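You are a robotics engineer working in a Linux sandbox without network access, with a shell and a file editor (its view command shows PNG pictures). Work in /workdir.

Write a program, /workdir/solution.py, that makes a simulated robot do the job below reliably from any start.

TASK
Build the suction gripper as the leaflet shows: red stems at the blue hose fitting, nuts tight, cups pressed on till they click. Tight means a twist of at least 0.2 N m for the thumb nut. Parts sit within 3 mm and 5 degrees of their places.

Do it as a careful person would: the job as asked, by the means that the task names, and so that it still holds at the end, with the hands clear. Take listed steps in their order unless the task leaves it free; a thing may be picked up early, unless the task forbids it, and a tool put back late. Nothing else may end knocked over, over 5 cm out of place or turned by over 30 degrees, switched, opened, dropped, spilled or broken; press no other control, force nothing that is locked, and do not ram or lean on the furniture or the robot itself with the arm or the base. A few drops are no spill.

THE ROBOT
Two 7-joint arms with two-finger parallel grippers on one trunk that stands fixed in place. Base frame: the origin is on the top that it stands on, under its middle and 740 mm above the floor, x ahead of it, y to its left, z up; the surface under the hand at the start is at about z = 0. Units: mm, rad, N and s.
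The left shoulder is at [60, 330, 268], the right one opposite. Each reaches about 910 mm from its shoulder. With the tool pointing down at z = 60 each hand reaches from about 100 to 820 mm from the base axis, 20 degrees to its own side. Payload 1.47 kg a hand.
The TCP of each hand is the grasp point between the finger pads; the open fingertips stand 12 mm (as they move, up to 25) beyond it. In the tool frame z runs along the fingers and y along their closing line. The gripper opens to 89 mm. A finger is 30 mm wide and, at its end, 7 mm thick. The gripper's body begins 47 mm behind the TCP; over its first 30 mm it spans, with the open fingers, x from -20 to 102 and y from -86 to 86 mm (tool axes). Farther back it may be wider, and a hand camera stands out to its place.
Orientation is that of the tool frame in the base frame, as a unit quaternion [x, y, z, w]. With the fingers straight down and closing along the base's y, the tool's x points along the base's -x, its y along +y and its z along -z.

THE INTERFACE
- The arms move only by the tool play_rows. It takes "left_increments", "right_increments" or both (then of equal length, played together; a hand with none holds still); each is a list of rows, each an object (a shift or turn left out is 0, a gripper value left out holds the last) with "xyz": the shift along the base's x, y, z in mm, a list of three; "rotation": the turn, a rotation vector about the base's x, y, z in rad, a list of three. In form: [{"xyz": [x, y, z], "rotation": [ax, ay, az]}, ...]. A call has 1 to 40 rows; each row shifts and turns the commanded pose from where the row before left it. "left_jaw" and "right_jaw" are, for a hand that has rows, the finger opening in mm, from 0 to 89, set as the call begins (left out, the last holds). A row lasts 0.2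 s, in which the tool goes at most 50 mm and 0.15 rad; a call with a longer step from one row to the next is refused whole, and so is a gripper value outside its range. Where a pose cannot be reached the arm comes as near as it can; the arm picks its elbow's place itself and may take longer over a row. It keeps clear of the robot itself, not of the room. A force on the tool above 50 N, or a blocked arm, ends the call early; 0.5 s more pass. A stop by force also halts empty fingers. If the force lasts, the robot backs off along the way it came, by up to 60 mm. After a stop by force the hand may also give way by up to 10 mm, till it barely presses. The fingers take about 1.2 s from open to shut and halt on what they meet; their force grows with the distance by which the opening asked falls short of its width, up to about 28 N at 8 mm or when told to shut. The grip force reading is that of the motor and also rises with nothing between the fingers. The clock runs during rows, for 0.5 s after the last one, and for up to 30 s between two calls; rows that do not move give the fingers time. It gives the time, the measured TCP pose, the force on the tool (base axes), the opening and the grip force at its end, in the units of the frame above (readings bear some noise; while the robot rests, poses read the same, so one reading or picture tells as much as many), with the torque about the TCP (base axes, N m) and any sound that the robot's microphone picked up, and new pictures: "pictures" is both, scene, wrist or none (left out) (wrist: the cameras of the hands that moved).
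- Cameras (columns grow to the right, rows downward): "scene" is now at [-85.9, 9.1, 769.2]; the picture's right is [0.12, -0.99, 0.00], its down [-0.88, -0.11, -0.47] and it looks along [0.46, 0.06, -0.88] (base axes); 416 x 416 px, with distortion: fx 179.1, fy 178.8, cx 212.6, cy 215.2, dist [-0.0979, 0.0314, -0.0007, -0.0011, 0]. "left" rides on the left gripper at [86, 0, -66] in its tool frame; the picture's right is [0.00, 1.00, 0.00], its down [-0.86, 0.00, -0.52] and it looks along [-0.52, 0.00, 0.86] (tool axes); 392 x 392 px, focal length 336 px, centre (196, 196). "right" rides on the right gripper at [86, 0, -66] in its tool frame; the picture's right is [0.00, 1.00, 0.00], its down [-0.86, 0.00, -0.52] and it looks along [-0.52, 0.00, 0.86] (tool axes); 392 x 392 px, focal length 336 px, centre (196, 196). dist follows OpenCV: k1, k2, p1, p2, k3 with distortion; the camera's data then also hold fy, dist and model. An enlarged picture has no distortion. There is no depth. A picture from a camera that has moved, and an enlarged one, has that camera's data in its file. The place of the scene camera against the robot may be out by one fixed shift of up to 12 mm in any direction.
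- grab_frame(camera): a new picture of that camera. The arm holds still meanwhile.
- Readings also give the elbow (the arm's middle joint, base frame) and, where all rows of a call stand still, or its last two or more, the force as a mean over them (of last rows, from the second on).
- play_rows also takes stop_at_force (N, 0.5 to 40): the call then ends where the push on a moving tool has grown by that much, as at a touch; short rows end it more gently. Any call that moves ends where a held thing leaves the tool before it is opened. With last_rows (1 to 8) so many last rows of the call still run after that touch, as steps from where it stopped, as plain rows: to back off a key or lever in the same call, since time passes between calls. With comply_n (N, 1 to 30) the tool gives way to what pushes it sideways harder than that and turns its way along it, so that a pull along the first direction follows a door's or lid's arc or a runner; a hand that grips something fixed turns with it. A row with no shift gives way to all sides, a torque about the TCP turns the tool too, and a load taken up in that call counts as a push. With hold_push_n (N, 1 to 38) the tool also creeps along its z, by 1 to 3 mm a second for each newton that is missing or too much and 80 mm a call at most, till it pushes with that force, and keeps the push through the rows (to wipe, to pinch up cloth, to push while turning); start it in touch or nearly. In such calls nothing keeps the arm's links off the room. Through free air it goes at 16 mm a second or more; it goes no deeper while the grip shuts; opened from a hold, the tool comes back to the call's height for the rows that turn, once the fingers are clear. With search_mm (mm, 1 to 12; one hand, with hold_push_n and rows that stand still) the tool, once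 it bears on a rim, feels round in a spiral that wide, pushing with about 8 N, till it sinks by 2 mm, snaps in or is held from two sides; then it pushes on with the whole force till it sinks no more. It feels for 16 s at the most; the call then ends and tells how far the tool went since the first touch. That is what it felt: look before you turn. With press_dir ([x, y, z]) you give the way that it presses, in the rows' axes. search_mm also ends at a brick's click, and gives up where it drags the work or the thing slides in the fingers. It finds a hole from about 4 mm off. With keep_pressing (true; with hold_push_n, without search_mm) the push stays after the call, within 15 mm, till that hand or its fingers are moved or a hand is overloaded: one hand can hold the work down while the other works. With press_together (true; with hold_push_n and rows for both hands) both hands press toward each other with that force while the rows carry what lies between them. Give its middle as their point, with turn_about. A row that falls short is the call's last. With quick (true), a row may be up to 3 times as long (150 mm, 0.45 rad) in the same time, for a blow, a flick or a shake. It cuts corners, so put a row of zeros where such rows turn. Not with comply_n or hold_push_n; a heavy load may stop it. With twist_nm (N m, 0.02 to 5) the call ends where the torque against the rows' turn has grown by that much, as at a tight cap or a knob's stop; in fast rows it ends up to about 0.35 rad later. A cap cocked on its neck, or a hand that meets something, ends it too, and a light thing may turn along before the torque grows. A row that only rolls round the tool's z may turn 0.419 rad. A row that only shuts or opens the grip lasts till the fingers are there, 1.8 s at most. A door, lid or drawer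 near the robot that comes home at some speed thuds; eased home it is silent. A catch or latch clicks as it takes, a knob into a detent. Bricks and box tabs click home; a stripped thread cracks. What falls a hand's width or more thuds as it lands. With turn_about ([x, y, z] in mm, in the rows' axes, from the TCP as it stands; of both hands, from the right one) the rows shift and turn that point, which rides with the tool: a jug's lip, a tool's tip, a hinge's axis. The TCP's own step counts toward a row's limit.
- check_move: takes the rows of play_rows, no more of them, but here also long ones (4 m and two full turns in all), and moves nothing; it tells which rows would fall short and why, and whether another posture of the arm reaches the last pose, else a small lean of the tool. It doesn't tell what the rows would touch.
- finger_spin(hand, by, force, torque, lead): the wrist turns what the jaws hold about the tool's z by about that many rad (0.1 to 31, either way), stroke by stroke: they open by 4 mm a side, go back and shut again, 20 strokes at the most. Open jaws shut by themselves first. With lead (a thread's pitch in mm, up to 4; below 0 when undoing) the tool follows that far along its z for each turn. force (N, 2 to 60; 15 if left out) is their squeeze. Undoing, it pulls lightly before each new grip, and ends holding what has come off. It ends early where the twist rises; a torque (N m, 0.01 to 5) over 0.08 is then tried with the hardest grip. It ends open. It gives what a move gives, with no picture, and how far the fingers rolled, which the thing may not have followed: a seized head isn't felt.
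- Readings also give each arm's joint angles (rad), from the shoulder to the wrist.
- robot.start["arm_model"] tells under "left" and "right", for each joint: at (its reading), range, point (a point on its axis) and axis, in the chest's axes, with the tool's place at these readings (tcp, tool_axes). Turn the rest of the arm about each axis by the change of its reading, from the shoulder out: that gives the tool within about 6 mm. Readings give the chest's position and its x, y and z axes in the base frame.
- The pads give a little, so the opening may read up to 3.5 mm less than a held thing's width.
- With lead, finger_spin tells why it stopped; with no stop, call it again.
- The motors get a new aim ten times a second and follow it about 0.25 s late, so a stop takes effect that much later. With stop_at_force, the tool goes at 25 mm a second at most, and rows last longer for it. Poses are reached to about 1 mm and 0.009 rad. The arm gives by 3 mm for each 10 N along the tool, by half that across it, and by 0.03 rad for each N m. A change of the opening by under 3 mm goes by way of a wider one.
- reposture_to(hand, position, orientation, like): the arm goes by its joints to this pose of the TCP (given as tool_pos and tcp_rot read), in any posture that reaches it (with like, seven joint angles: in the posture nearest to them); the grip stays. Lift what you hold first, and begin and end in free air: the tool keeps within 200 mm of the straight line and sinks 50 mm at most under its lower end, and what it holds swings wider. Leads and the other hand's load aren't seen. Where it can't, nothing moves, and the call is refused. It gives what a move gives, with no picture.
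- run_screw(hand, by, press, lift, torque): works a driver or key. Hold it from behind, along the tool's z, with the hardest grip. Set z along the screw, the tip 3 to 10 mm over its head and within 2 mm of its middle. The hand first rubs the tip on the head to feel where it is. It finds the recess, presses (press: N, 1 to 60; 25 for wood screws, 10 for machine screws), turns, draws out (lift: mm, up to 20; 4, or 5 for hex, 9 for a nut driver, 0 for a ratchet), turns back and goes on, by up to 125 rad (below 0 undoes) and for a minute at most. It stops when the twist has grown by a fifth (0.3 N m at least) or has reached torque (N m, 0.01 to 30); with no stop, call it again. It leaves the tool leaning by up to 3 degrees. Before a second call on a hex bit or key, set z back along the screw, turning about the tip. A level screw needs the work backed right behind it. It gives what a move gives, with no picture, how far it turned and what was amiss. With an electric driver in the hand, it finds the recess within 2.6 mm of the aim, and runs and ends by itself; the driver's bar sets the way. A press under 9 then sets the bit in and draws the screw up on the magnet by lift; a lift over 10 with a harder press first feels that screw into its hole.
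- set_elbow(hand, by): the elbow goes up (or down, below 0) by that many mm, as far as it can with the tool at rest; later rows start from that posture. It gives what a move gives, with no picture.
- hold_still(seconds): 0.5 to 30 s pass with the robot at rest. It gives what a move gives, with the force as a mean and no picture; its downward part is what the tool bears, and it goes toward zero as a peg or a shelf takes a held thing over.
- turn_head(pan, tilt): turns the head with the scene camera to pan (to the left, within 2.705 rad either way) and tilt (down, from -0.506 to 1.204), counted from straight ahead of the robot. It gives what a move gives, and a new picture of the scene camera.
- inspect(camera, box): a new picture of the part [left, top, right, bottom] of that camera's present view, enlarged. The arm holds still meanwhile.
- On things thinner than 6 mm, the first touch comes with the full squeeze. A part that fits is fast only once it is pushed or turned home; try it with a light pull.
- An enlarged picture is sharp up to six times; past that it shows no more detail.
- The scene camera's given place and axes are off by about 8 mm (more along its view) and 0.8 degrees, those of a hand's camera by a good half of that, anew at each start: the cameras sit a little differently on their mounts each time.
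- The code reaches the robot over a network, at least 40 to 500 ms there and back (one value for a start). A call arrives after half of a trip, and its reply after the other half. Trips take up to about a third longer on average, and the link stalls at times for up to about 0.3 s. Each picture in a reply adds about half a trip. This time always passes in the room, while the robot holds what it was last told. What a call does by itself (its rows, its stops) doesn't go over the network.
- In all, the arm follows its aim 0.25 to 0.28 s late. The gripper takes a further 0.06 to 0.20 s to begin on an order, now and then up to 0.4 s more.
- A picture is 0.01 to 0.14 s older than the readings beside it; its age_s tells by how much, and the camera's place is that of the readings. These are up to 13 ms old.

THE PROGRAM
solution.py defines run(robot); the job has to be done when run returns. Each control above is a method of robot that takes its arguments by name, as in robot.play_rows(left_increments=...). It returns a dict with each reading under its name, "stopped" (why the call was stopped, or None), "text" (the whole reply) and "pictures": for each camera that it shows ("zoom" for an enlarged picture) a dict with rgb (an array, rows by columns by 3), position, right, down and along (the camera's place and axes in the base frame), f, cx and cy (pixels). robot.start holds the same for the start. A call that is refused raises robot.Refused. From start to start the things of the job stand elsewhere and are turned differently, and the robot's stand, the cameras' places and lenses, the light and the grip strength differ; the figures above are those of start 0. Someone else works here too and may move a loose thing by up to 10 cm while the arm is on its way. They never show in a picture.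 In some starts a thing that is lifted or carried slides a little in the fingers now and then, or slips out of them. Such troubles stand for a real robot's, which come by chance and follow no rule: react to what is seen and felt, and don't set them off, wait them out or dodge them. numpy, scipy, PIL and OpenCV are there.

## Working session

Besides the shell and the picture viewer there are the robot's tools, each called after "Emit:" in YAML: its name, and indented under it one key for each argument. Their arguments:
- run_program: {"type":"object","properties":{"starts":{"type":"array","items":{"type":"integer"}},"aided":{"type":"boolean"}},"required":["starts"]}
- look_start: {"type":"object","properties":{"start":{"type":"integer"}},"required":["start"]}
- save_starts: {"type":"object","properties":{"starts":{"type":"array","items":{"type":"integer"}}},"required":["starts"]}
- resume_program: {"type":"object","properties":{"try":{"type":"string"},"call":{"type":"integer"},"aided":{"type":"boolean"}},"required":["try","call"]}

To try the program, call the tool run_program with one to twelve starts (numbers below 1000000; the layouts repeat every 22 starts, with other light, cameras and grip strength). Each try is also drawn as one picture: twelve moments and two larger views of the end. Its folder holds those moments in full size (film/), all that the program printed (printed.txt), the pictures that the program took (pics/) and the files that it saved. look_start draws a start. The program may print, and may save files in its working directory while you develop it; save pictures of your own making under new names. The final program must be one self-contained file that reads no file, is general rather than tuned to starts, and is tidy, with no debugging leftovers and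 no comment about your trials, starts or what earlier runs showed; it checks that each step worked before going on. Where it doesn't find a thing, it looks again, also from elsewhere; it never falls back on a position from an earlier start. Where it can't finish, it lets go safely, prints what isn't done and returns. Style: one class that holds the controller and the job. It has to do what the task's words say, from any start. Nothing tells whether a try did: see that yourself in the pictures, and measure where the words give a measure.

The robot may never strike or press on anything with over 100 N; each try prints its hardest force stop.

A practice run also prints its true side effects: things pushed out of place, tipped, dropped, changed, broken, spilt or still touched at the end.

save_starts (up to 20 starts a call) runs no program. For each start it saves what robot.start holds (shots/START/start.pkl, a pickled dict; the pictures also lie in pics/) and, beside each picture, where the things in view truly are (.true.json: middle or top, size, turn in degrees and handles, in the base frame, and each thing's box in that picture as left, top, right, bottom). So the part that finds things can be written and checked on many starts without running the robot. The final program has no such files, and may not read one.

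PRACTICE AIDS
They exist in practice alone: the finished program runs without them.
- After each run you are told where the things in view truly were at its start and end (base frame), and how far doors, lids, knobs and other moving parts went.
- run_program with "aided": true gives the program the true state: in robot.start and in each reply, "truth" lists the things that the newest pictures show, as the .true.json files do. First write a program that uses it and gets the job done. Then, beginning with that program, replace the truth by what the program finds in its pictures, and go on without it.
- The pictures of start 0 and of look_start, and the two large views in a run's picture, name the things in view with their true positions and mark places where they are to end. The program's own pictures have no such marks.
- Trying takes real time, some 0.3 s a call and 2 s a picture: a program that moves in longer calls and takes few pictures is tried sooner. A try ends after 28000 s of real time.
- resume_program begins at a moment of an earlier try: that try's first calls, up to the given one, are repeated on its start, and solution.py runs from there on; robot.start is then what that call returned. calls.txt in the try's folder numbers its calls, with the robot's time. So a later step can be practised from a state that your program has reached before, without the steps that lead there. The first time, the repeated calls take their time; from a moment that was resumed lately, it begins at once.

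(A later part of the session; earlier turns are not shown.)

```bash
        return [*self.fitted.values(), *(carried(part, *self.measured(hand)) for hand, part in self.held.items() if part)]

    def is_loose(self, part):
        return any(other is part for other in self.loose)

    def forget(self, part):
        self.loose = [other for other in self.loose if other is not part]

    def in_sight(self, view, part, share=0.9):
        points = part_points(part)
        shown = in_picture(view, project(view, points), 3) & ~behind_fingers(view, points)
        shown &= ~out_of_sight(view.at, points + UP, self.manifold, self.leaflet)
        return shown.mean() > share

    def note(self, view, thorough=False):
        """Brings the list of loose parts up to date with a picture."""
        close = hasattr(view, "tool")
        error = 4.0 if close else 8.0
        seen = detect(view, KIT, self.manifold, self.leaflet, self.taken(), thorough)
        for part in list(self.loose):
            alike = [other for other in seen if other.kind == part.kind and separation(other, part) < 22]
            again = min(alike, key=lambda other: separation(other, part), default=None)
            seen = [other for other in seen if other is not again]
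            if again is not None and again.score > (0.3 if KINDS[part.kind].hue is not None else 0.5):
                moved = np.linalg.norm(again.at - part.at) > 3 * error
                if again.score > 0.62 and (moved or error <= part.error) and self.in_sight(view, again, 0.7):
                    vars(part).update(vars(again), error=error)
            elif close and self.in_sight(view, part) and (KINDS[part.kind].hue is None or filling(part, view) < 0.2):
                covers = [other for other in self.loose + self.taken() if other is not part and other.kind != "bar"]
                if part.kind == "bar" or not any(crosses(view.at, part.at, other) for other in covers):
                    self.forget(part)
        for part in seen:
            if part.score > {"grey stem": 0.68, "bar": 0.62}.get(part.kind, 0.55) - 0.13 * thorough:
                part.error = error
                self.loose.append(part)
        if close and self.board is not None and self.in_sight(view, self.board, 0.3):
            board = fit_part(self.board, [view], (4, 4, 0.02, 0.002, 0.002, 0.03), reaches=(8, 5, 3, 2))
            self.board = board if board.score > 0.4 else self.board

    def go_and_look(self, hand, place, distance, yaw=None, unlike=None, radius=None):
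        """A view of the place, taken near this yaw and from another side than the view `unlike`; None if there is none."""
        self.make_room(OTHER[hand], place)
        yaw, now = self.pose(hand)[3] if yaw is None else yaw, self.pose(hand)[3]
        jaw = 89 if self.held[hand] is None else None
        boxes, points, options = self.boxes(hand, jaw), self.obstacles(hand), []
        for far in (1.0, 1.25, 1.55):
            for pitch in (0.0, -0.3, 0.3, -0.55):
                for aside in YAWS - np.pi:
                    axes = tool_axes(yaw + aside, pitch)
                    along = axes @ CAMERA_AXES[:, 2]
                    eye = place - distance * far * along
                    pose = np.r_[eye - axes @ CAMERA_AT, yaw + aside, pitch]
                    if strain(hand, pose) < 0.92 and (unlike is None or along @ unit(place - unlike.at) < 0.91):
                        swing = abs(wrist_roll(hand, pose) - wrist_roll(hand, np.r_[pose[:3], now, 0]))
                        cost = 0.6 * abs(aside) + 0.15 * swing + 2 * abs(pitch) + 3 * far + 2 * strain(hand, pose) ** 2
                        options.append((cost, pose, eye))
        tries = 0
        for _, pose, eye in sorted(options, key=lambda option: option[0]):
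            ring = place + [[0, 0, 6], [7, 0, 0], [-7, 0, 0], [0, 7, 0], [0, -7, 0]]
            if place[2] < PLATE_Z and out_of_sight(eye, ring, self.manifold, self.leaflet).sum() > 1:
                continue
            if lowest(boxes, pose) > 72 and gaps(boxes, pose, points).min() > 12:
                if self.travel(hand, pose, jaw):
                    return self.look(hand, place if radius else None, radius)
                tries += 1
                if tries >= 6:
                    break
        return None

    def nearest_hand(self, place):
        return min(SHOULDER, key=lambda hand: abs(np.linalg.norm((place - SHOULDER[hand])[:2]) - 330))

    def look_about(self, place, thorough=False):
        first = self.nearest_hand(place)
        for hand in (first, OTHER[first]):
            view = self.held[hand] is None and self.go_and_look(hand, place, 330)
            if view:
                return self.note(view, thorough)

    def search(self, kind, near):
        """Looks for a part of this kind: round `near`, from the head, and then all over the bench with the hands."""
        def known():
            return any(part.kind == kind for part in self.loose)

        for thorough in (False, True):
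            if near is not None:
                self.look_about(near * [1, 1, 0], True)
            if not known():
                for hand in SHOULDER:
                    self.make_room(hand, np.r_[self.manifold[:2], PLATE_Z])
            for view in () if known() else self.head_views():
                self.note(view, thorough or near is not None)
                if known():
                    return
            side = 1 if kind in ("filter", "cup") else -1
            rows = ((-200, 0, 170), (-280, -100, 90))[thorough]
            places = [on_floor_plan(self.manifold, side * x, y, 0) for k, x in enumerate((230, 460, 0, -230, -460, 660, -660))
                      for y in rows[::(1, -1)[k % 2]]]
            for place in places:
                if known():
                    return
                self.look_about(place, thorough or near is not None)
        if not known():
            raise RuntimeError(f"no {kind} is to be found")

    def examine(self, part, hand, yaw=None):
        """Measures a part and its neighbours from two sides. Returns whether it is there."""
        distance, views = 290 if part.kind == "bar" else 185, []
        first = self.go_and_look(hand, part.at, distance, None if yaw is None else yaw + 0.9 * np.sign(wrap(self.pose(hand)[3] - yaw)))
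        if first is not None:
            self.note(first)
            views = [first, self.is_loose(part) and self.go_and_look(hand, part.at, distance, yaw, first)]
        if not views or not views[1]:
            self.forget(part)
            return False
        self.note(views[1])
        for other in self.loose:
            near = min(separation(other, part), separation(part, other)) < 85
            if other is part or near and all(self.in_sight(view, other, 0.7) for view in views):
                found = locate(other, views)
                if found.score > (0.55 if KINDS[other.kind].hue is None else 0.45):
                    vars(other).update(vars(found))
                elif other is part:
                    self.forget(part)
        return self.is_loose(part)
E
cat > src/i_handle.py <<'E'

    # ------------------------------------------------------------------------ taking and setting down
    def best_grip(self, part, seat, hands=SHOULDER, but=()):
        """A grip in which the part can go straight to its seat; without a seat, one to set it down better."""
        upright = tilt_of(part) < 0.2
        if seat is not None and not upright:
            return None
        pitches = (0.0,) if seat is not None else (0.0, -0.25, 0.25, -0.45, 0.45) if upright else np.arange(-6, 11) / 10
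        width, options = KINDS[part.kind].width, []
        if seat is not None:
            hands = [hand for hand in hands if self.seat_pose(hand, self.nominal_hold(part.kind), seat) is not None]
        for cost, pose in grips_on(part, pitches):
            if seat is None and not upright:
                ways = ways_down(relative(part, pose[:3], axes_of(pose)))
                cost += ways[0][0] if ways else np.inf
            for hand in hands:
                effort = max(strain(hand, pose), strain(hand, backed_off(pose, 50)))
                if effort < 0.95 and cost < np.inf:
                    swing = abs(wrist_roll(hand, pose) - wrist_roll(hand, self.pose(hand)))
                    away = np.linalg.norm(pose[:2] - SHOULDER[hand][:2])
                    options += [(cost + 2 * effort ** 2 + 0.1 * swing + away / 500 + extra, hand, pose, width + spare)
                                for spare, extra in ((15, 0.0), (7, 0.8))]
        points = {hand: self.obstacles(hand, [part, *but], arm=False) for hand in hands}
        best = None
        for cost, hand, pose, jaw in sorted(options, key=lambda option: option[0]):
            if best is not None and cost > best.cost:
                break
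            if any(h == hand and np.linalg.norm((pose - p) * [1, 1, 1, 0, 60]) < 14 and abs(wrap(pose[3] - p[3])) < 0.4
                   for h, p in self.failed_grips):
                continue
            room = room_at(hand_boxes(width, jaw), pose, points[hand], -axes_of(pose)[:, 2])
            cost += 4 / (1 + max(room, 0)) - 4 / 11 if room < 10 else 0
            if room >= 0 and (best is None or cost < best.cost):
                best = Record(cost=cost, hand=hand, pose=pose, jaw=jaw)
        return best

    def nominal_hold(self, kind):
        _, pose = next(grips_on(make_part(kind, UP * height_of(kind) / 2, np.eye(3)), (0.0,)))
        return relative(make_part(kind, UP * height_of(kind) / 2, np.eye(3)), pose[:3], axes_of(pose))

    def take(self, part, grip):
        """Grips the part and lifts it. Returns whether the hand holds it."""
        hand, pose, width = grip.hand, grip.pose, KINDS[part.kind].width
        way, tip = -axes_of(pose)[:, 2], np.array([0, 0, fingertip(width)])
        back = 45 if part.kind.endswith("stem") else 32
        self.failed_grips.append((hand, pose))
        if not self.travel(hand, backed_off(pose, back), grip.jaw, [pose]):
            return False
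        view = self.look(hand, *(() if part.kind == "bar" else (part.at, 45)))
        again = fit_part(part, [view], (1.0, 1.0, 0.2, 0.01, 0.01, 0.01), reaches=(2, 1.2, 1))
        if again.score < min(0.4, 0.6 * part.score):
            self.failed_grips.pop()
            part.error = 8.0
            self.note(self.look(hand))
            self.glide(hand, backed_off(pose, 90))
            return False
        pose = np.r_[pose[:3] + (again.at - part.at) * [1, 1, 0], pose[3:]]
        if self.close_in(hand, pose, tip, way, (9, 0), stop_at_force=4):
            self.glide(hand, backed_off(pose, 90))
            part.error = 8.0
            return False
        self.set_jaw(hand, 0)
        held = relative(again, *self.measured(hand))
        held.at[1] = 0.0
        self.forget(part)
        if not width - 5 < self.width(hand) < width + 3:
            self.let_go(hand, grip.jaw + 6, way)
            part.error = 8.0
            self.loose.append(part)
            return False
        self.held[hand] = held
        self.shift(hand, 6 * UP, 3)
        self.glide(hand, backed_off(self.pose(hand), back), 15)
        if not self.check_held(hand):
            return False
        self.failed_grips = []
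        return True

    def check_held(self, hand):
        """Measures anew how the part sits in the fingers. Returns whether it is still there."""
        held = self.held[hand]
        if held is not None and self.width(hand) > KINDS[held.kind].width - 5:
            expected = carried(held, *self.measured(hand))
            view = self.look(hand, *(() if held.kind == "bar" else (expected.at, 16 + 0.6 * height_of(held.kind))))
            expected = carried(held, *view.tool)
            fits = [fit_part(expected, [view], slack, view.tool[1], reaches) for slack, reaches in (
                ((0.4, 0.2, 0.4, 0.005, 0.02, 0.005), (1.5, 1.2, 1)), ((4, 0.3, 4, 0.01, 0.2, 0.01), (8, 6, 4, 3, 2, 1.2, 1)))]
            best = fits[int(fits[1].score > fits[0].score + 0.08)]
            self.held[hand] = relative(best, *view.tool)
            self.held[hand].score = best.score
            return True
        self.lost_at, self.held[hand] = self.measured(hand)[0], None
        return False

    def let_go(self, hand, jaw, way=UP, distance=45):
        self.set_jaw(hand, jaw)
        self.held[hand] = None
        self.shift(hand, 12 * way, 6)
        self.shift(hand, (distance - 12) * way, 17)

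    def free_spots(self, hand, held, but=()):
        """(pose of the tool, place) for setting the held part down on the open bench, the best first."""
        boxes = hand_boxes(KINDS[held.kind].width, KINDS[held.kind].width + 14)
        points = self.obstacles(hand, but, arm=False)
        low = np.vstack([points[points[:, 2] < 90][:, :2], *self.cluttered])
        local = np.mgrid[-420:421:30, -300:151:30].reshape(2, -1)
        places = on_floor_plan(self.manifold, *local, 0)
        places = places[places[:, 0] > 110]
        space = cKDTree(low).query(places[:, :2])[0] - (95 if held.kind == "bar" else 0)
        here, options = self.measured(hand)[0], []
        for place, clear in zip(places[space > 50], space[space > 50]):
            reach = [np.linalg.norm((place - shoulder)[:2]) for shoulder in SHOULDER.values()]
            cost = np.linalg.norm(place - here) / 500 + 60 / min(clear, 110) + sum(max(0, 290 - r, r - 560) for r in reach) / 80
            options.append((cost, place))
        spots = []
        for cost, place in sorted(options, key=lambda option: option[0])[:25]:
            for extra, pitch, height in ways_down(held)[:3]:
                for yaw in YAWS[::2]:
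                    pose = np.r_[place[:2] - (tool_axes(yaw, pitch) @ held.at)[:2], height, yaw, pitch]
                    swing = abs(wrist_roll(hand, pose) - wrist_roll(hand, self.pose(hand)))
                    roll = max(0.0, abs(wrist_roll(hand, pose)) - 1.0) * (abs(pitch) > 0.3)
                    if strain(hand, pose) < 0.85:
                        spots.append((cost + extra + 2 * strain(hand, pose) ** 2 + 0.1 * swing + roll, pose, place))
        for _, pose, place in sorted(spots, key=lambda spot: spot[0]):
            if all(np.linalg.norm(place[:2] - other) > 45 for other in self.cluttered) and room_at(boxes, pose, points, UP) > 10:
                yield pose, place

    def set_down(self, hand):
        """Sets the held part down on bare bench, as upright as the grip allows."""
        bare, tries = None, 0
        for pose, place in self.free_spots(hand, self.held[hand]):
            tries += 1
            if tries > 12 or self.held[hand] is None:
                break
            if bare is None or np.linalg.norm(bare - place) > 1:
                view = self.go_and_look(hand, place, 260, pose[3])
                if view is None or not is_bare(view, place, self.taken()):
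                    self.cluttered.append(place[:2])
                    continue
                bare = place
            if not self.travel(hand, pose + [0, 0, 30, 0, 0], onward=[pose]) or not self.check_held(hand):
                if self.width(hand) < KINDS[self.held[hand].kind].width - 5 if self.held[hand] else True:
                    break
                continue
            held = self.held[hand]
            _, pitch, height = min(ways_down(held) or [(0, *pose[[4, 2]])], key=lambda way: way[0] + 5 * abs(way[1] - pose[4]))
            pose = np.r_[pose[:2], height, pose[3], pitch]
            self.glide(hand, pose + [0, 0, 7, 0, 0], 12)
            self.shift(hand, UP * (height - 0.7 - self.measured(hand)[0][2]), 1.2, stop_at_force=2)
            part = carried(held, *self.measured(hand))
            part.at[2], part.error = hang(part.kind, part.axes), 8.0
            self.let_go(hand, KINDS[part.kind].width + 14, unit(UP - axes_of(pose)[:, 2]), 60)
            self.loose.append(part)
            return
        if self.check_held(hand):
            raise RuntimeError(f"there is no free place to set a {self.held[hand].kind} down")

    def in_the_way(self, part, seat):
        """A loose part that lies on this one, or that keeps the fingers from it."""
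        near = [other for other in self.loose if other is not part and other.kind != "bar" and separation(other, part) < 70]
        for other in near if part.kind == "bar" else ():
            local = np.abs((part_points(other) - part.at) @ part.axes)
            if np.any(np.all(local[:, :2] < np.add(KINDS["bar"].half, 4), 1)):
                return other
        if near and self.best_grip(part, seat) is None and (part.kind == "bar" or self.best_grip(part, None) is None):
            return next((other for other in near if self.best_grip(part, None, but=[other])), near[0])
        return None

    def fetch(self, seat):
        """Takes a part for this seat, first moving and turning it, or what is in its way, as needed. Returns the hand."""
        blocker = None
        for _ in range(16):
            if not any(part.kind == seat.kind for part in self.loose):
                self.search(seat.kind, self.lost_at)
            self.lost_at = None
            part = blocker or min((part for part in self.loose if part.kind == seat.kind),
                                  key=lambda part: np.linalg.norm(part.at - seat.at) + 300 * (0.3 * work_left(tilt_of(part)) / 9 - part.score))
            aim, blocker = None if blocker else seat, None
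            grip = self.best_grip(part, aim) or self.best_grip(part, None)
            if not self.examine(part, grip.hand if grip else self.nearest_hand(part.at), grip and grip.pose[3]):
                self.lost_at = part.at
                continue
            blocker = self.in_the_way(part, aim)
            if blocker:
                continue
            grip = aim and self.best_grip(part, aim)
            if grip:
                if self.take(part, grip):
                    return grip.hand
                continue
            grip = self.best_grip(part, None)
            if grip is None:
                self.failed_grips, part.score = [], part.score - 0.5
            elif self.take(part, grip):
                self.set_down(grip.hand)
        raise RuntimeError(f"no {seat.kind} could be picked up")
E
cat > src/j_job.py <<'E'

    # ------------------------------------------------------------------------ putting the parts in
    def seat_pose(self, hand, held, seat, yaws=None):
        """The best tool pose that has the held part in its seat, or None."""
        width, points = KINDS[held.kind].width, self.obstacles(hand, arm=False)
        axis = held.axes[:, 2] * -np.sign(held.axes[2, 2])
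        pitch, best = np.arctan2(axis[0], -axis[2]), (np.inf, None)
        if yaws is None:
            yaws = heading(seat.axes[:, 0]) + (np.array([0, np.pi]) if seat.kind == "bar" else YAWS)
        for yaw in yaws:
            pose = np.r_[seat.at - tool_axes(yaw, pitch) @ held.at, yaw, pitch]
            effort = max(strain(hand, pose), strain(hand, pose + [0, 0, seat.entry + 15, 0, 0]))
            roll = wrist_roll(hand, pose)
            cost = 2 * effort ** 2 + 0.1 * abs(roll - wrist_roll(hand, self.pose(hand))) + abs(roll) * (seat.kind == "nut")
            if effort < 0.92 and cost < best[0]:
                room = room_at(hand_boxes(width, width + 9), pose, points, UP)
                if room > -1:
                    best = min(best, (cost + 3 / (2 + min(room, 10)), pose), key=lambda option: option[0])
        return best[1]

    def above_seat(self, hand, seat):
        """How far the held part is above its seat, and how far beside it."""
        off = carried(self.held[hand], *self.measured(hand)).at - seat.at
        return off[2], np.hypot(*off[:2])

    def bring(self, hand, seat):
        """Carries the held part to just above where it enters. Returns whether it got there."""
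        pose = self.seat_pose(hand, self.held[hand], seat)
        there = pose is not None and self.travel(hand, pose + [0, 0, seat.entry + 14, 0, 0], onward=[pose])
        if not self.check_held(hand) or not there:
            return False
        held = self.held[hand]
        skew = np.arctan(held.axes[1, 0] / held.axes[0, 0]) if seat.kind == "bar" else 0.0
        pose = self.seat_pose(hand, held, seat, [pose[3] + skew])
        if pose is None or abs(pose[4]) > 0.25:
            return False
        foot = held.at + [0, 0, height_of(held.kind) / 2]
        return not self.close_in(hand, pose, foot, UP, seat.entry + np.array([8, 4, 1.5]), stop_at_force=5)

    def lower(self, hand, seat, force=4.0):
        """Lowers the held part till it bears; returns how far it then is above its seat."""
        self.shift(hand, -UP * (self.above_seat(hand, seat)[0] + 2), 1.5, stop_at_force=force)
        return self.above_seat(hand, seat)[0]

    def press(self, hand, force, rows=4, **options):
        return self.play(hand, [(np.zeros(3), np.zeros(3))] * rows, hold_push_n=force, **options)

    def put_in(self, hand, seat):
        if self.lower(hand, seat) > 1.2:
            self.press(hand, 8, search_mm=3)
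        else:
            self.press(hand, 8)
        return self.above_seat(hand, seat)[0] < 1.2

    def install(self, number, seat):
        for _ in range(5):
            hand = self.fetch(seat)
            if self.bring(hand, seat) and self.put_in(hand, seat):
                self.let_go(hand, KINDS[seat.kind].width + 9, UP, max(45, seat.entry + 20))
                self.fitted[number] = seat
                if self.is_seated(hand, seat):
                    return
            elif self.held[hand] is not None:
                self.shift(hand, UP * max(5.0, seat.entry + 15 - self.above_seat(hand, seat)[0]), 5)
                self.set_down(hand)
        raise RuntimeError(f"a {seat.kind} would not go into its place")

    def is_seated(self, hand, seat):
        view = self.look(hand, *(() if seat.kind == "bar" else (seat.at, 50)))
        return True

    def build(self):
        self.find_bench()
        for hand in sorted(SHOULDER, key=lambda hand: np.linalg.norm(self.pose(hand)[:2] - self.manifold[:2])):
            self.calibrate(hand)
        self.survey()
        for number, seat in enumerate(seats_on(self.manifold)):
            self.install(number, seat)
E
python - <<'E'
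def edit(path):
    global s,P
    P='/workdir/'+path; s=open(P).read()
def done(): open(P,'w').write(s)
def rep(a,b):
    global s
    assert s.count(a)>=1,a
    s=s.replace(a,b)
edit('src/g_core.py')
rep('def obstacles(self, hand, but=()):','def obstacles(self, hand, but=(), arm=True):')
rep('''        if self.board is not None:
            clouds.append''','''        clouds = clouds if arm else clouds[:1]
        if self.board is not None:
            clouds.append''')
rep('''        self.loose, self.fitted, self.cluttered = [], {}, []''','''        self.loose, self.fitted, self.cluttered, self.failed_grips = [], {}, [], []
        self.lost_at = None''')
done()
edit('src/a_head.py')
rep('from scipy.spatial.transform','from scipy.spatial import cKDTree\nfrom scipy.spatial.transform')
done()
edit('src/e_detect.py')
s+='''

def is_bare(view, place, taken):
    """Whether the picture shows plain bench round a place."""
    grey, places, seen = top_view(view, log_grey(view), (*place[:2], 0), 44, 44, 0, 1.0)
    points = places.reshape(-1, 3)
    seen = seen.ravel() & (np.linalg.norm(points - place, axis=1) < 44) & ~behind_fingers(view, points)
    for part in taken:
        if np.linalg.norm(part.at - view.at) < 200:
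            seen &= cKDTree(rays(view, project(view, part_points(part)))).query(unit(points - view.at))[0] > 0.04
    seen = ndimage.binary_erosion(seen.reshape(grey.shape), iterations=4)
    slope = ndimage.gaussian_gradient_magnitude(grey, 1.0)
    return seen.sum() > 2000 and np.sum(slope[seen] > 0.04) < 12
'''
done()
E
cat > x_dev.py <<'E'


# ---- development harness
import pickle, base64, zlib, time, traceback
NAME={'dust filter':'filter','long stem':'red stem','short stem':'grey stem','clamp bar':'bar','thumb nut':'nut','suction cup':'cup'}
np.set_printoptions(precision=2,suppress=True,linewidth=200)
def show(p): return 'None' if p is None else '%s %s T%.0f s%.2f'%(p.kind,p.at.round(1),np.degrees(tilt_of(p)),p.score)
class Counting:
    def __init__(s,r): s.r=r; s.n=0; s.start=r.start; s.Refused=r.Refused
    def __getattr__(s,k):
        def f(**a):
            s.n+=1
            return getattr(s.r,k)(**a)
        return f
KEYS='aim mount pairs held scene_shift manifold leaflet board loose fitted cluttered failed_grips lost_at'.split()
class Dev(Builder):
    def __init__(s,robot):
        super().__init__(Counting(robot)); s.views=[]; s.truth={}; s.states={}; s.depth=0; s.out=open('log.txt','w'); s.t0=time.time()
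    def log(s,*a):
        print('%4d %6.1f '%(s.robot.n,s.readings['t'])+' '*s.depth,*a,file=s.out,flush=True)
    def call(s,control,**a):
        r=super().call(control,**a)
        for o in r.get('truth') or []:
            if o['name'] in NAME: s.last_truth=r['truth']
        if control not in('grab_frame','inspect'):
            h='left' if 'left_increments' in a or a.get('hand')=='left' else 'right'
            opt={k:v for k,v in a.items() if 'increments' not in k}
            if r.get('stopped') or 'hold_push_n' in a or control=='finger_spin' or 'twist_nm' in a or 'sound' in r['text'].lower():
                extra=[l for l in r['text'].splitlines() if not l.startswith(('t:','left_','right_','chest','head'))]
                s.log('  >',control,opt,'|',' '.join(extra)[:420],'| F',r[h+'_wrist_force'],'M',r[h+'_moment'],'w',r[h+'_grip_width'],'z',r[h+'_tool_pos'][2])
        return r
    def keep(s,v):
        d={k:x for k,x in vars(v).items() if k not in('rgb','cache')}
        d.update(jpg=cv2.imencode('.png',v.rgb.astype(np.uint8))[1].tobytes(),n=s.robot.n,truth=s.readings.get('truth'),held=pickle.loads(pickle.dumps(s.held)),why=s.why[-1] if s.why else '')
        s.views.append(d); return v
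    why=[]
    def look(s,*a,**k): return s.keep(super().look(*a,**k))
    def look_from_head(s,*a,**k): return s.keep(super().look_from_head(*a,**k))
    def true(s,p):
        T=[o for o in getattr(s,'last_truth',[]) if NAME.get(o['name'])==p.kind]
        if not T: return ''
        o=min(T,key=lambda o:np.linalg.norm(p.at-o['centre'])); return 'true-err %s T%d'%((p.at-o['centre']).round(1),o['tilt'])
    def state(s):
        d={k:getattr(s,k) for k in KEYS}; d['head']=Record(**{**vars(s.head),'rgb':np.empty((416,416,0)),'cache':{}}); d['n']=s.robot.n
        d['readings']={k:v for k,v in s.readings.items() if k not in('pictures','truth','arm_model','text')}
        return pickle.dumps(d)
    def restore(s,blob):
        d=pickle.loads(zlib.decompress(base64.b64decode(blob))); s.robot.n=d.pop('n'); r=d.pop('readings'); vars(s).update(d); s.readings={**r,**s.readings}
        s.fixed=fixed_points(s.manifold,s.leaflet)
def traced(name,before=None,after=None,state=False):
    base=getattr(Builder,name)
    def f(s,*a,**k):
        if state: s.states[(name,s.robot.n)]=s.state()
        if before: s.log(name,before(s,*a,**k))
        s.depth+=1; s.why.append(name)
        try: r=base(s,*a,**k)
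        finally: s.depth-=1; s.why.pop()
        if after: s.log(name,'->',after(s,r,*a,**k))
        return r
    setattr(Dev,name,f)
traced('calibrate',None,lambda s,r,h:(h,s.manifold))
traced('survey',None,lambda s,r:'leaflet %s board %s\n'%(s.leaflet,s.board and (s.board.at,round(np.degrees(heading(s.board.axes[:,0]))),round(s.board.score,2)))+'\n'.join('        '+show(p) for p in s.loose))
traced('install',lambda s,n,seat:'%d %s real %.0f'%(n,show(seat),time.time()-s.t0),None,True)
traced('search',lambda s,k,near:(k,near),lambda s,r,k,near:[show(p) for p in s.loose if p.kind==k])
traced('examine',None,lambda s,r,p,h,yaw=None:'%s %s %s %s'%(r,h,show(p),s.true(p)))
traced('take',None,lambda s,r,p,g:'%s %s pose %s jaw %.0f cost %.1f w %.1f'%(r,g.hand,g.pose,g.jaw,g.cost,s.width(g.hand)))
traced('check_held',None,lambda s,r,h:'%s'%r if not r else 'at %s axis %s s%.2f %s'%(s.held[h].at,s.held[h].axes[:,2].round(3),s.held[h].score,s.true(carried(s.held[h],*s.measured(h)))))
traced('set_down',lambda s,h:h,lambda s,r,h:show(s.loose[-1])+' pitch %.2f'%s.pose(h)[4])
traced('bring',None,lambda s,r,h,seat:'%s %s'%(r,s.held[h] and (carried(s.held[h],*s.measured(h)).at-seat.at)))
traced('put_in',None,lambda s,r,h,seat:'%s %s'%(r,s.held[h] and (carried(s.held[h],*s.measured(h)).at-seat.at)),True)
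traced('is_seated',None,lambda s,r,h,seat:'%s %s'%(r,s.true(seat)))
_travel=Builder.travel
def travel(s,h,goal,*a,**k):
    r=_travel(s,h,goal,*a,**k)
    if not r: s.log('travel failed',h,goal,'strain %.2f'%strain(h,goal))
    return r
Dev.travel=travel
def harness(robot,body,blob=None):
    b=Dev(robot)
    try:
        if blob: b.restore(blob)
        body(b)
    except Exception:
        b.log(traceback.format_exc()); print(traceback.format_exc()[-500:])
    print('fitted',len(b.fitted),'real',round(time.time()-b.t0))
    pickle.dump(dict(views=b.views,states=b.states,m=b.manifold,leaflet=b.leaflet),open('dev.pkl','wb'))
E
cat > x_a.py <<'E'
def run(robot):
    def body(b):
        b.find_bench()
        for hand in sorted(SHOULDER, key=lambda hand: np.linalg.norm(b.pose(hand)[:2] - b.manifold[:2])): b.calibrate(hand)
        b.survey()
        for n,seat in list(enumerate(seats_on(b.manifold)))[:5]: b.install(n,seat)
    harness(robot,body)
E
python build.py x_dev.py x_a.py && python -m pyflakes solution.py 2>/dev/null; cat > t_plan.py <<'E'
from lib import *
S=pickle.load(open('shots/0/start.pkl','rb'))
b=Builder(Record(start=S)); b.manifold=np.array([302,90,np.pi/2]); b.leaflet=np.array([506,20,.1]); b.fixed=fixed_points(b.manifold,b.leaflet)
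seats=seats_on(b.manifold)
for k,at,tilt,n in (('filter',[379,403],0,0),('filter',[154,416],0,0),('red stem',[338,-53],0,4),('nut',[270,-47],0,10),('bar',[407,-180],0,8),('cup',[456,315],0,14),('cup',[456,315],59,14),('cup',[456,315],87,14),('cup',[456,315],180,14),('filter',[379,403],90,0),('red stem',[338,-253],98,4),('grey stem',[338,-253],104,6),('nut',[338,-253],90,10),('nut',[338,-253],180,10)):
    ax=turn([0,np.radians(tilt),0]); p=make_part(k,[*at,hang(k,ax)],ax); t=time.time()
    g=b.best_grip(p,seats[n]); d=g is not None; g=g or b.best_grip(p,None)
    print(k,tilt,'direct' if d else 'relay',g and (g.hand,g.pose,g.jaw,round(g.cost,2)),'%.1fs'%(time.time()-t),end=' ')
    if g and not d:
        held=relative(p,g.pose[:3],axes_of(g.pose)); w=ways_down(held)[0]; q=carried(held,UP*w[2],tool_axes(0,w[1])); t=time.time()
        print('down pitch',w[1],'tilt %.0f drop %.1f'%(np.degrees(tilt_of(q)),q.at[2]-hang(k,q.axes)),next(b.free_spots(g.hand,held))[0],'%.1fs'%(time.time()-t),end='')
    print()
E
python t_plan.py
```

```text
1733 linesTraceback (most recent call last):
  File "/workdir/t_plan.py", line 1, in <module>
    from lib import *
  File "/workdir/lib.py", line 3, in <module>
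    for _f in sorted(glob.glob('src/[a-y]_*.py')): exec(compile(open(_f).read(),_f,'exec'))
                                                        ~~~~~~~^^^^^^^^^^^^^^^^^^^^^^^^^^^
  File "src/h_track.py", line 2
    def survey(self):
IndentationError: unexpected indent
```

```bash
cd /workdir && sed -i "s|^for _f in sorted.*|exec(compile(''.join(open(f).read() for f in sorted(glob.glob('src/[a-y]_*.py'))),'solution.py','exec'))|" lib.py && python t_plan.py
```

```text
filter 0 direct ('left', array([379.  , 403.  ,  33.72,   5.5 ,   0.  ]), 27, np.float64(0.75)) 0.3s 
filter 0 relay ('left', array([160.05, 422.05,  30.97,   3.93,  -0.45]), 27, np.float64(2.08)) 0.5s down pitch -0.45 tilt 0 drop 0.0 [ 370.56 -120.     30.97    3.14   -0.45] 0.2s
red stem 0 direct ('right', array([338.  , -53.  ,  43.24,   4.97,   0.  ]), 28.0, np.float64(0.92)) 0.3s 
nut 0 direct ('right', array([270.  , -47.  ,  31.16,   4.71,   0.  ]), 40.8, np.float64(1.15)) 0.2s 
bar 0 direct ('right', array([ 407.  , -180.  ,   26.65,    3.14,    0.  ]), 41.0, np.float64(1.04)) 0.0s 
cup 0 direct ('left', array([456.  , 315.  ,  35.74,   5.24,   0.  ]), 48.6, np.float64(0.88)) 0.2s 
cup 59 relay ('left', array([462.44, 315.  ,  34.4 ,   3.14,  -0.1 ]), 48.6, np.float64(1.88)) 1.2s down pitch 0.9 tilt 2 drop 0.0 [ 320.44 -143.33   29.48    2.62    0.9 ] 0.2s
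cup 87 relay ('left', array([468.21, 315.  ,  32.3 ,   3.14,  -0.4 ]), 48.6, np.float64(3.5)) 1.2s down pitch 1.05 tilt 4 drop -0.0 [ 319.37 -142.71   27.65    2.62    1.05] 0.2s
cup 180 relay ('left', array([451.21, 323.29,  30.35,   5.24,  -0.6 ]), 48.6, np.float64(13.22)) 5.9s down pitch 0.9 tilt 94 drop 0.2 [ 317.6  -141.69   28.64    2.62    0.9 ] 0.2s
filter 90 relay ('left', array([385.05, 403.  ,  30.79,   3.14,  -0.4 ]), 27, np.float64(7.4)) 0.3s down pitch 0.9 tilt 16 drop 6.4 [ 312.71 -138.86   28.99    2.62    0.9 ] 0.2s
red stem 98 relay ('right', array([ 349.95, -253.  ,   31.07,    3.14,   -0.6 ]), 28.0, np.float64(3.97)) 0.5s down pitch 1.05 tilt 3 drop 0.0 [ 402.67 -101.16   44.38    3.67    1.05] 0.2s
grey stem 104 relay ('right', array([ 347.36, -253.  ,   28.21,    3.14,   -0.1 ]), 28.0, np.float64(11.49)) 0.3s down pitch -0.1 tilt 104 drop -0.0 [ 383.9  -115.32   28.21    5.76   -0.1 ] 0.2s
nut 90 relay ('right', array([ 355.34, -253.  ,   30.81,    3.14,   -0.5 ]), 40.8, np.float64(3.7)) 1.0s down pitch 1.0 tilt 4 drop 0.0 [406.81 -98.77  27.08   3.67   1.05] 0.2s
nut 180 relay ('right', array([ 339.91, -245.85,   29.92,    4.45,   -0.3 ]), 40.8, np.float64(14.39)) 4.4s down pitch 1.0 tilt 106 drop 0.5 [ 412.91 -105.74   27.75    4.19    1.  ] 0.2s
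```

Emit:
run_program:
  starts: [0]
  aided: true

```text
start 0: the program ran to its end; ended at 503 s after 311 calls; force stops 0; side effects: none; picture: runs/009_start0/film.png
truly, at the start (base frame, mm): long stem middle [293.0, -268.0, 34.0], turned -106.0 degrees; long stem middle [338.0, -53.0, 34.0], turned 18.0 degrees; short stem middle [453.0, -208.0, 25.0], turned -21.0 degrees; short stem middle [476.0, -324.0, 25.0], turned 97.0 degrees; clamp bar middle [435.0, 354.0, 5.0], turned -100.0 degrees; clamp bar middle [407.0, -180.0, 5.0], turned -90.0 degrees; thumb nut middle [270.0, -47.0, 9.0], turned -45.0 degrees; thumb nut middle [291.0, -165.0, 9.0], turned -174.0 degrees; thumb nut middle [203.0, -161.0, 9.0], turned -67.0 degrees; suction cup middle [456.0, 315.0, 13.0], turned -63.0 degrees; thumb nut middle [215.0, -360.0, 9.0], turned -101.0 degrees; suction cup middle [398.0, 303.0, 13.0], turned -29.0 degrees; leaflet middle [602.0, 30.0, 133.0], turned -84.0 degrees; steel parts dish middle [637.0, 540.0, 21.0], turned -90.0 degrees; parts board middle [292.0, 375.0, 9.0], turned -90.0 degrees
truly, at the end (base frame, mm): dust filter middle [332.0, 126.0, 50.0], turned 41.0 degrees; long stem middle [293.0, -268.0, 34.0], turned -106.0 degrees; dust filter middle [332.0, 54.0, 50.0], turned 143.0 degrees; long stem middle [271.0, 127.0, 82.0], turned 49.0 degrees; dust filter middle [272.0, 54.0, 50.0], turned -109.0 degrees; clamp bar middle [435.0, 354.0, 5.0], turned -100.0 degrees; clamp bar middle [407.0, -180.0, 5.0], turned -90.0 degrees; thumb nut middle [270.0, -47.0, 9.0], turned -45.0 degrees; suction cup middle [293.0, 499.0, 13.0], turned 140.0 degrees; thumb nut middle [291.0, -165.0, 9.0], turned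 -174.0 degrees; suction cup middle [317.0, 437.0, 23.0], turned 101.0 degrees; thumb nut middle [203.0, -161.0, 9.0], turned -67.0 degrees; suction cup middle [456.0, 315.0, 13.0], turned -63.0 degrees; thumb nut middle [215.0, -360.0, 9.0], turned -101.0 degrees; suction cup middle [398.0, 303.0, 13.0], turned -29.0 degrees; parts board middle [292.0, 375.0, 9.0], turned -90.0 degrees
fitted 5 real 703
```

```bash
cd /workdir && cut -c1-420 runs/009_start0/log.txt; tail -3 runs/009_start0/calls.txt | cut -c1-200
```

```text
  20   25.5  calibrate -> ('right', array([301.96,  89.89,   1.57]))
  46   60.2  calibrate -> ('left', array([301.72,  90.26,   1.57]))
  56   64.7  survey -> leaflet [514.15  19.41   0.12] board None
        nut [269.9 -48.1   9. ] T0 s0.98
        cup [397.8 305.   13. ] T0 s0.95
        cup [457.6 317.5  13. ] T0 s0.94
        filter [205.9 191.7   9. ] T0 s0.91
        red stem [338.9 -54.1  33.5] T0 s0.89
        filter [129.8 191.9   9. ] T0 s0.96
        filter [379.1 405.5   9. ] T0 s0.95
        cup [291.3 502.5  13. ] T0 s0.95
        cup [321.3 446.   13. ] T0 s0.91
        bar [435.  357.1   5. ] T0 s0.80
        nut [ 291.4 -168.4    9. ] T0 s0.98
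        red stem [ 293.5 -273.    33.5] T0 s0.94
        grey stem [ 480.1 -330.8   24.5] T0 s0.85
        nut [ 201.7 -163.7    9. ] T0 s0.96
        grey stem [ 455.5 -211.9   24.5] T0 s0.82
        bar [ 408.6 -183.9    5. ] T0 s0.77
        nut [ 214.1 -366.6    9. ] T0 s0.99
  56   64.7  install 0 filter [271.7 126.3  51. ] T0 s0.00 real 108
  61   92.2   examine -> True right filter [207.7 190.9   8.2] T0 s0.84 true-err [-0.3 -0.1 -0.8] T0
  69  103.6    check_held -> at [-1.41 -0.16 24.59] axis [ 0.08  0.   -1.  ] s0.85 true-err [-0.9  0.3  0.2] T0
  69  103.6   take -> True right pose [207.74 190.85  32.9    3.67   0.  ] jaw 27 cost 1.1 w 12.2
  71  107.3    check_held -> at [-1.4  -0.23 24.58] axis [ 0.08  0.   -1.  ] s0.89 true-err [ 0.1 -0.6 -0.6] T4
  74  111.3   bring -> True [-0.48  0.43  7.19]
  75  113.0      > play_rows {'stop_at_force': 4.0} | right joints allow a turn about the tool's z of: [3.665, -3.316] stopped in row 5 (right hand): the force on the tool changed by as much as was asked; the commanded pose now lies on the row's line, as far along as the tool got | F [0.0, -0.1, 0.0] M [0.05, 0.03, 0.03] w 12.2 z 79.9
  76  115.9      > play_rows {'hold_push_n': 8, 'search_mm': 3} | right joints allow a turn about the tool's z of: [3.665, -3.316] the right tool went since the first touch: [-0.2, -1.1, -5.7] stopped in row 4 (right hand): it sank and bears again, or is held from two sides; the commanded pose is now the measured one | F [0.0, 0.0, 0.6] M [0.02, -0.02, 0.03] w 12.2 z 74.2
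  76  115.9   put_in -> True [ 0.2  -0.98 -1.42]
  80  119.2   is_seated -> True true-err [-0.3  0.3  1. ] T0
  80  119.2  install 1 filter [331.7 126.2  51. ] T0 s0.00 real 157
  81  122.1    travel failed right [122.9  191.62 101.09  -0.08   0.  ] strain 0.00
  82  122.9    travel failed right [138.01 198.88 101.09  -2.17   0.  ] strain 0.00
  83  123.8    travel failed right [123.04 189.09 101.09   0.19   0.  ] strain 0.00
  84  124.7    travel failed right [139.9  197.19 101.09  -2.43   0.  ] strain 0.00
  85  125.5    travel failed right [123.82 186.69 101.09   0.45   0.  ] strain 0.06
  86  126.4    travel failed right [141.28 195.08 101.09  -2.69   0.  ] strain 0.00
  86  126.4   examine -> False right filter [132.6 190.9   8.8] T9 s0.88 true-err [-0.4 -0.1 -0.2] T0
  91  138.8   examine -> True left filter [379.4 402.4   8.8] T4 s0.90 true-err [ 0.4 -0.6 -0.2] T0
  99  149.8    check_held -> at [-1.5  -0.   24.29] axis [ 0.08 -0.02 -1.  ] s0.98 true-err [-0.7 -0.1  0.6] T0
  99  149.8   take -> True left pose [379.66 402.59  33.47   3.4    0.  ] jaw 27 cost 0.7 w 11.9
 101  154.8    check_held -> at [-1.45 -0.   24.37] axis [ 0.08 -0.02 -1.  ] s0.98 true-err [0.2 0.1 0.3] T5
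 104  158.6   bring -> True [ 0.34 -0.23  7.6 ]
 105  160.1      > play_rows {'stop_at_force': 4.0} | left joints allow a turn about the tool's z of: [2.269, -4.538] stopped in row 5 (left hand): the force on the tool changed by as much as was asked; the commanded pose now lies on the row's line, as far along as the tool got | F [0.2, 0.8, 0.4] M [-0.01, -0.04, -0.02] w 11.9 z 80.0
 106  162.8      > play_rows {'hold_push_n': 8, 'search_mm': 3} | left joints allow a turn about the tool's z of: [2.269, -4.538] the left tool went since the first touch: [-1.0, 0.5, -5.4] stopped in row 4 (left hand): it sank and bears again, or is held from two sides; the commanded pose is now the measured one | F [0.3, 0.9, 1.8] M [0.04, 0.03, 0.0] w 11.9 z 74.5
 106  162.8   put_in -> True [-0.28  0.26 -0.9 ]
 110  166.2   is_seated -> True true-err [-0.3  0.2  1. ] T0
 110  166.2  install 2 filter [271.7  54.3  51. ] T0 s0.00 real 219
 110  166.2   search ('filter', None)
 113  169.7   search -> ['filter [129.9 191.9   9. ] T0 s0.95']
 115  182.6    travel failed right [135.62 199.7  101.34   4.07   0.  ] strain 0.00
 116  182.6    travel failed right [132.5  174.08 100.08   4.86   0.3 ] strain 0.00
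 120  184.8    travel failed right [123.38 193.27 101.34   6.02   0.  ] strain 0.00
 121  184.8    travel failed right [123.05 190.76 101.34   6.28   0.  ] strain 0.00
 122  184.8    travel failed right [123.38 188.25 101.34   6.54   0.  ] strain 0.00
 123  184.8    travel failed right [124.35 185.92 101.34   6.81   0.  ] strain 0.17
 124  184.8    travel failed right [141.12 195.6  101.34   3.67   0.  ] strain 0.00
 125  184.8    travel failed right [101.09 172.49  94.36   6.81  -0.3 ] strain 0.00
 125  184.8   examine -> False right filter [132.7 190.8   9. ] T0 s0.93 true-err [-0.3 -0.2 -0. ] T0
 125  184.8   search ('filter', array([132.73, 190.76,   9.  ]))
 129  197.2   search -> ['filter [131.9 190.8   9. ] T0 s0.72']
 131  210.2    travel failed right [140.78 194.68 101.34   3.55   0.  ] strain 0.00
 132  211.3    travel failed right [141.48 192.24 101.34   3.29   0.  ] strain 0.00
 133  212.3    travel failed right [139.49 196.84 101.34   3.81   0.  ] strain 0.00
 134  213.4    travel failed right [141.52 189.72 101.34   3.03   0.  ] strain 0.00
 135  214.5    travel failed right [137.67 198.6  101.34   4.07   0.  ] strain 0.00
 136  216.4    travel failed right [140.91 187.27 101.34   2.77   0.  ] strain 0.00
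 136  216.4   examine -> False right filter [131.9 190.8   9. ] T0 s0.72 true-err [-1.1 -0.2 -0. ] T0
 136  216.4   search ('filter', array([131.9 , 190.82,   9.  ]))
 140  227.0   search -> ['filter [133.  191.8   9. ] T0 s0.75']
 142  240.8    travel failed right [140.8  186.02 101.34   2.5    0.  ] strain 0.00
 143  241.8    travel failed right [142.03 188.23 101.34   2.77   0.  ] strain 0.00
 144  242.9    travel failed right [139.04 184.2  101.34   2.24   0.  ] strain 0.31
 145  244.0    travel failed right [142.64 190.68 101.34   3.03   0.  ] strain 0.00
 146  245.0    travel failed right [142.6  193.21 101.34   3.29   0.  ] strain 0.00
 150  246.6    travel failed right [141.78 193.74 101.34   3.4    0.  ] strain 0.00
 151  246.6    travel failed right [142.11 191.24 101.34   3.14   0.  ] strain 0.00
 152  246.6    travel failed right [140.81 196.08 101.34   3.67   0.  ] strain 0.00
 153  246.6    travel failed right [139.27 198.08 101.34   3.93   0.  ] strain 0.00
 154  246.6    travel failed right [137.27 199.62 101.34   4.19   0.  ] strain 0.00
 157  251.4   examine -> True right filter [132.7 190.9   8.4] T0 s0.82 true-err [-0.3 -0.1 -0.6] T0
 158  251.4    travel failed right [132.73 190.88  65.09   3.67   0.  ] strain 0.00
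 158  251.4   take -> False right pose [132.73 190.88  33.09   3.67   0.  ] jaw 27 cost 1.1 w 88.3
 159  251.4    travel failed right [138.74 198.47 100.71   4.04   0.  ] strain 0.00
 160  251.4    travel failed right [140.5  196.65 100.71   3.78   0.  ] strain 0.00
 161  251.4    travel failed right [136.58 199.77 100.71   4.3    0.  ] strain 0.00
 162  251.4    travel failed right [141.73 194.44 100.71   3.52   0.  ] strain 0.00
 163  251.4    travel failed right [142.34 191.99 100.71   3.26   0.  ] strain 0.00
 164  251.4    travel failed right [121.51 176.75  99.45   4.04   0.3 ] strain 0.00
 164  251.4   examine -> False right filter [132.7 190.9   8.4] T0 s0.82 true-err [-0.3 -0.1 -0.6] T0
 164  251.4   search ('filter', array([132.73, 190.88,   8.37]))
 168  269.9   search -> ['filter [133.3 191.4   9. ] T0 s0.73']
 173  288.5   examine -> True right filter [132.8 190.8   8. ] T0 s0.87 true-err [-0.2 -0.2 -1. ] T0
 181  298.5    check_held -> at [-0.42 -0.19 25.74] axis [ 0.07 -0.01 -1.  ] s0.91 true-err [-1.1 -0.2 -0.2] T0
 181  298.5   take -> True right pose [132.84 190.76  32.7    3.14   0.  ] jaw 27 cost 1.1 w 12.1
 182  300.1    travel failed right [270.34  54.45  96.71   2.88   0.07] strain 0.00
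 183  300.1    check_held -> at [-0.44 -0.27 25.74] axis [ 0.07 -0.01 -1.  ] s0.92 true-err [-0.8  0.4 -0.5] T0
 183  300.1   bring -> False [-139.49  137.13   36.46]
 184  301.2   set_down right
 188  306.2    check_held -> at [-0.45 -0.35 25.76] axis [ 0.07 -0.01 -1.  ] s0.91 true-err [-0.7  1.  -1. ] T3
 190  309.9      > play_rows {'stop_at_force': 2} | right joints allow a turn about the tool's z of: [2.443, -4.363] stopped in row 6 (right hand): the force on the tool changed by as much as was asked; the commanded pose now lies on the row's line, as far along as the tool got | F [0.9, -0.1, 1.7] M [0.01, -0.05, 0.0] w 12.1 z 34.4
 193  313.5   set_down -> filter [152.3  31.7   9.1] T1 s0.00 pitch 0.05
 198  326.5   examine -> True left filter [153.4  30.2   9.4] T4 s0.93 true-err [0.4 0.2 0.4] T0
 202  332.0   take -> False left pose [153.23  29.96  34.06   0.79   0.  ] jaw 27 cost 0.7 w 27.3
 207  339.3   examine -> True left filter [228.1  -8.    8.4] T0 s0.88 true-err [ 0.1  0.  -0.6] T0
 215  351.2    check_held -> at [-7.46  0.04 24.66] axis [ 0.06  0.   -1.  ] s0.99 true-err [ 1.2 -0.3 -0.8] T0
 215  351.2   take -> True left pose [223.1   -8.    33.12   0.     0.  ] jaw 27 cost 1.1 w 11.8
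 217  354.0    check_held -> at [-7.43  0.05 24.7 ] axis [ 0.06  0.   -1.  ] s0.99 true-err [ 1.5  1.1 -0.8] T3
 220  358.0   bring -> True [ 1.03 -0.51  7.42]
 221  360.4      > play_rows {'stop_at_force': 4.0} | left joints allow a turn about the tool's z of: [1.047, -5.061] stopped in row 7 (left hand): the force on the tool changed by as much as was asked; the commanded pose now lies on the row's line, as far along as the tool got | F [1.4, -0.1, 0.0] M [0.02, -0.01, 0.01] w 11.8 z 74.5
 222  361.8      > play_rows {'hold_push_n': 8} | left joints allow a turn about the tool's z of: [1.047, -5.061] | F [1.0, 2.7, 7.5] M [0.1, -0.08, 0.04] w 11.8 z 74.4
 222  361.8   put_in -> True [ 1.72  0.17 -1.66]
 226  365.6   is_seated -> True true-err [-0.3  0.3  1. ] T0
 226  365.6  install 3 filter [331.7  54.2  51. ] T0 s0.00 real 509
 226  365.6   search ('filter', None)
 237  390.5   search -> ['filter [154.4 415.6   9. ] T0 s0.76']
 243  401.7   examine -> True left filter [154.1 416.2   8.5] T7 s0.87 true-err [ 0.1  0.2 -0.5] T0
 252  413.4    check_held -> at [-1.25  0.11 25.21] axis [-0.34  0.04 -0.94] s0.94 true-err [-1.3 -2.2 -0.6] T0
 252  413.4   take -> True left pose [160.79 422.66  30.97   3.93  -0.45] jaw 27 cost 1.8 w 11.9
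 252  413.4   set_down left
 258  422.5    check_held -> at [-1.28  0.13 25.22] axis [-0.34  0.04 -0.94] s0.94 true-err [-0.9  1.5 -0.9] T6
 260  426.8      > play_rows {'stop_at_force': 2} | left joints allow a turn about the tool's z of: [4.014, -2.793] stopped in row 8 (left hand): the force on the tool changed by as much as was asked; the commanded pose now lies on the row's line, as far along as the tool got | F [0.2, -0.3, -0.4] M [0.0, 0.01, -0.02] w 11.9 z 32.2
 263  430.4   set_down -> filter [152.6  30.1   9.2] T2 s0.00 pitch -0.35
 268  436.6   examine -> True left filter [154.2  27.4   9.5] T4 s0.93 true-err [0.2 0.4 0.5] T0
 276  446.5    check_held -> at [ 1.12  0.03 24.29] axis [ 0.06  0.04 -1.  ] s0.88 true-err [ 0.  -0.2  0.2] T0
 276  446.5   take -> True left pose [154.18  27.12  34.18   2.09   0.  ] jaw 27 cost 0.7 w 12.1
 278  450.2    check_held -> at [ 1.06  0.06 24.25] axis [ 0.06  0.04 -1.  ] s0.93 true-err [ 0.  -0.3 -0.1] T3
 281  454.0   bring -> True [-0.53  0.04  7.75]
 282  456.3      > play_rows {'stop_at_force': 4.0} | left joints allow a turn about the tool's z of: [3.84, -2.094] stopped in row 7 (left hand): the force on the tool changed by as much as was asked; the commanded pose now lies on the row's line, as far along as the tool got | F [-0.3, -0.1, 0.2] M [-0.01, 0.01, 0.0] w 12.1 z 75.2
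 283  457.8      > play_rows {'hold_push_n': 8} | left joints allow a turn about the tool's z of: [3.84, -2.094] | F [-1.6, 3.2, 7.2] M [0.11, 0.05, 0.03] w 12.1 z 74.8
 283  457.8   put_in -> True [ 0.37 -0.6  -0.34]
 287  461.5   is_seated -> True true-err [-0.3  0.2  1. ] T0
 287  461.5  install 4 red stem [271.7 126.3  81.5] T0 s0.00 real 649
 292  473.4   examine -> True right red stem [338.4 -52.4  33.9] T0 s0.85 true-err [ 0.4  0.6 -0.1] T0
 300  486.9    check_held -> at [-1.   -0.15  8.59] axis [ 0.01 -0.   -1.  ] s0.59 true-err [ 0.1 -0.2  0.4] T0
 300  486.9   take -> True right pose [338.39 -52.44  43.67   1.83   0.  ] jaw 28 cost 0.9 w 12.7
 302  490.8    check_held -> at [-0.98 -0.24  8.62] axis [ 0.01 -0.   -1.  ] s0.62 true-err [-0.3 -0.2  0.4] T1
 305  494.8   bring -> True [-0.89  0.25 13.48]
 306  497.7      > play_rows {'stop_at_force': 4.0} | right joints allow a turn about the tool's z of: [1.745, -4.887] stopped in row 11 (right hand): the force on the tool changed by as much as was asked; the commanded pose now lies on the row's line, as far along as the tool got | F [0.5, -1.6, 0.5] M [0.0, -0.02, 0.01] w 12.7 z 90.9
 307  499.2      > play_rows {'hold_push_n': 8} | right joints allow a turn about the tool's z of: [1.745, -4.887] | F [-0.9, -2.6, 7.5] M [-0.09, 0.09, 0.0] w 12.7 z 90.8
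 307  499.2   put_in -> True [-0.18  0.97  0.69]
 311  502.9   is_seated -> True true-err [ 0.7 -0.7 -0.5] T0
309 501.9 s play_rows
310 502.9 s play_rows
311 503.0 s inspect
```

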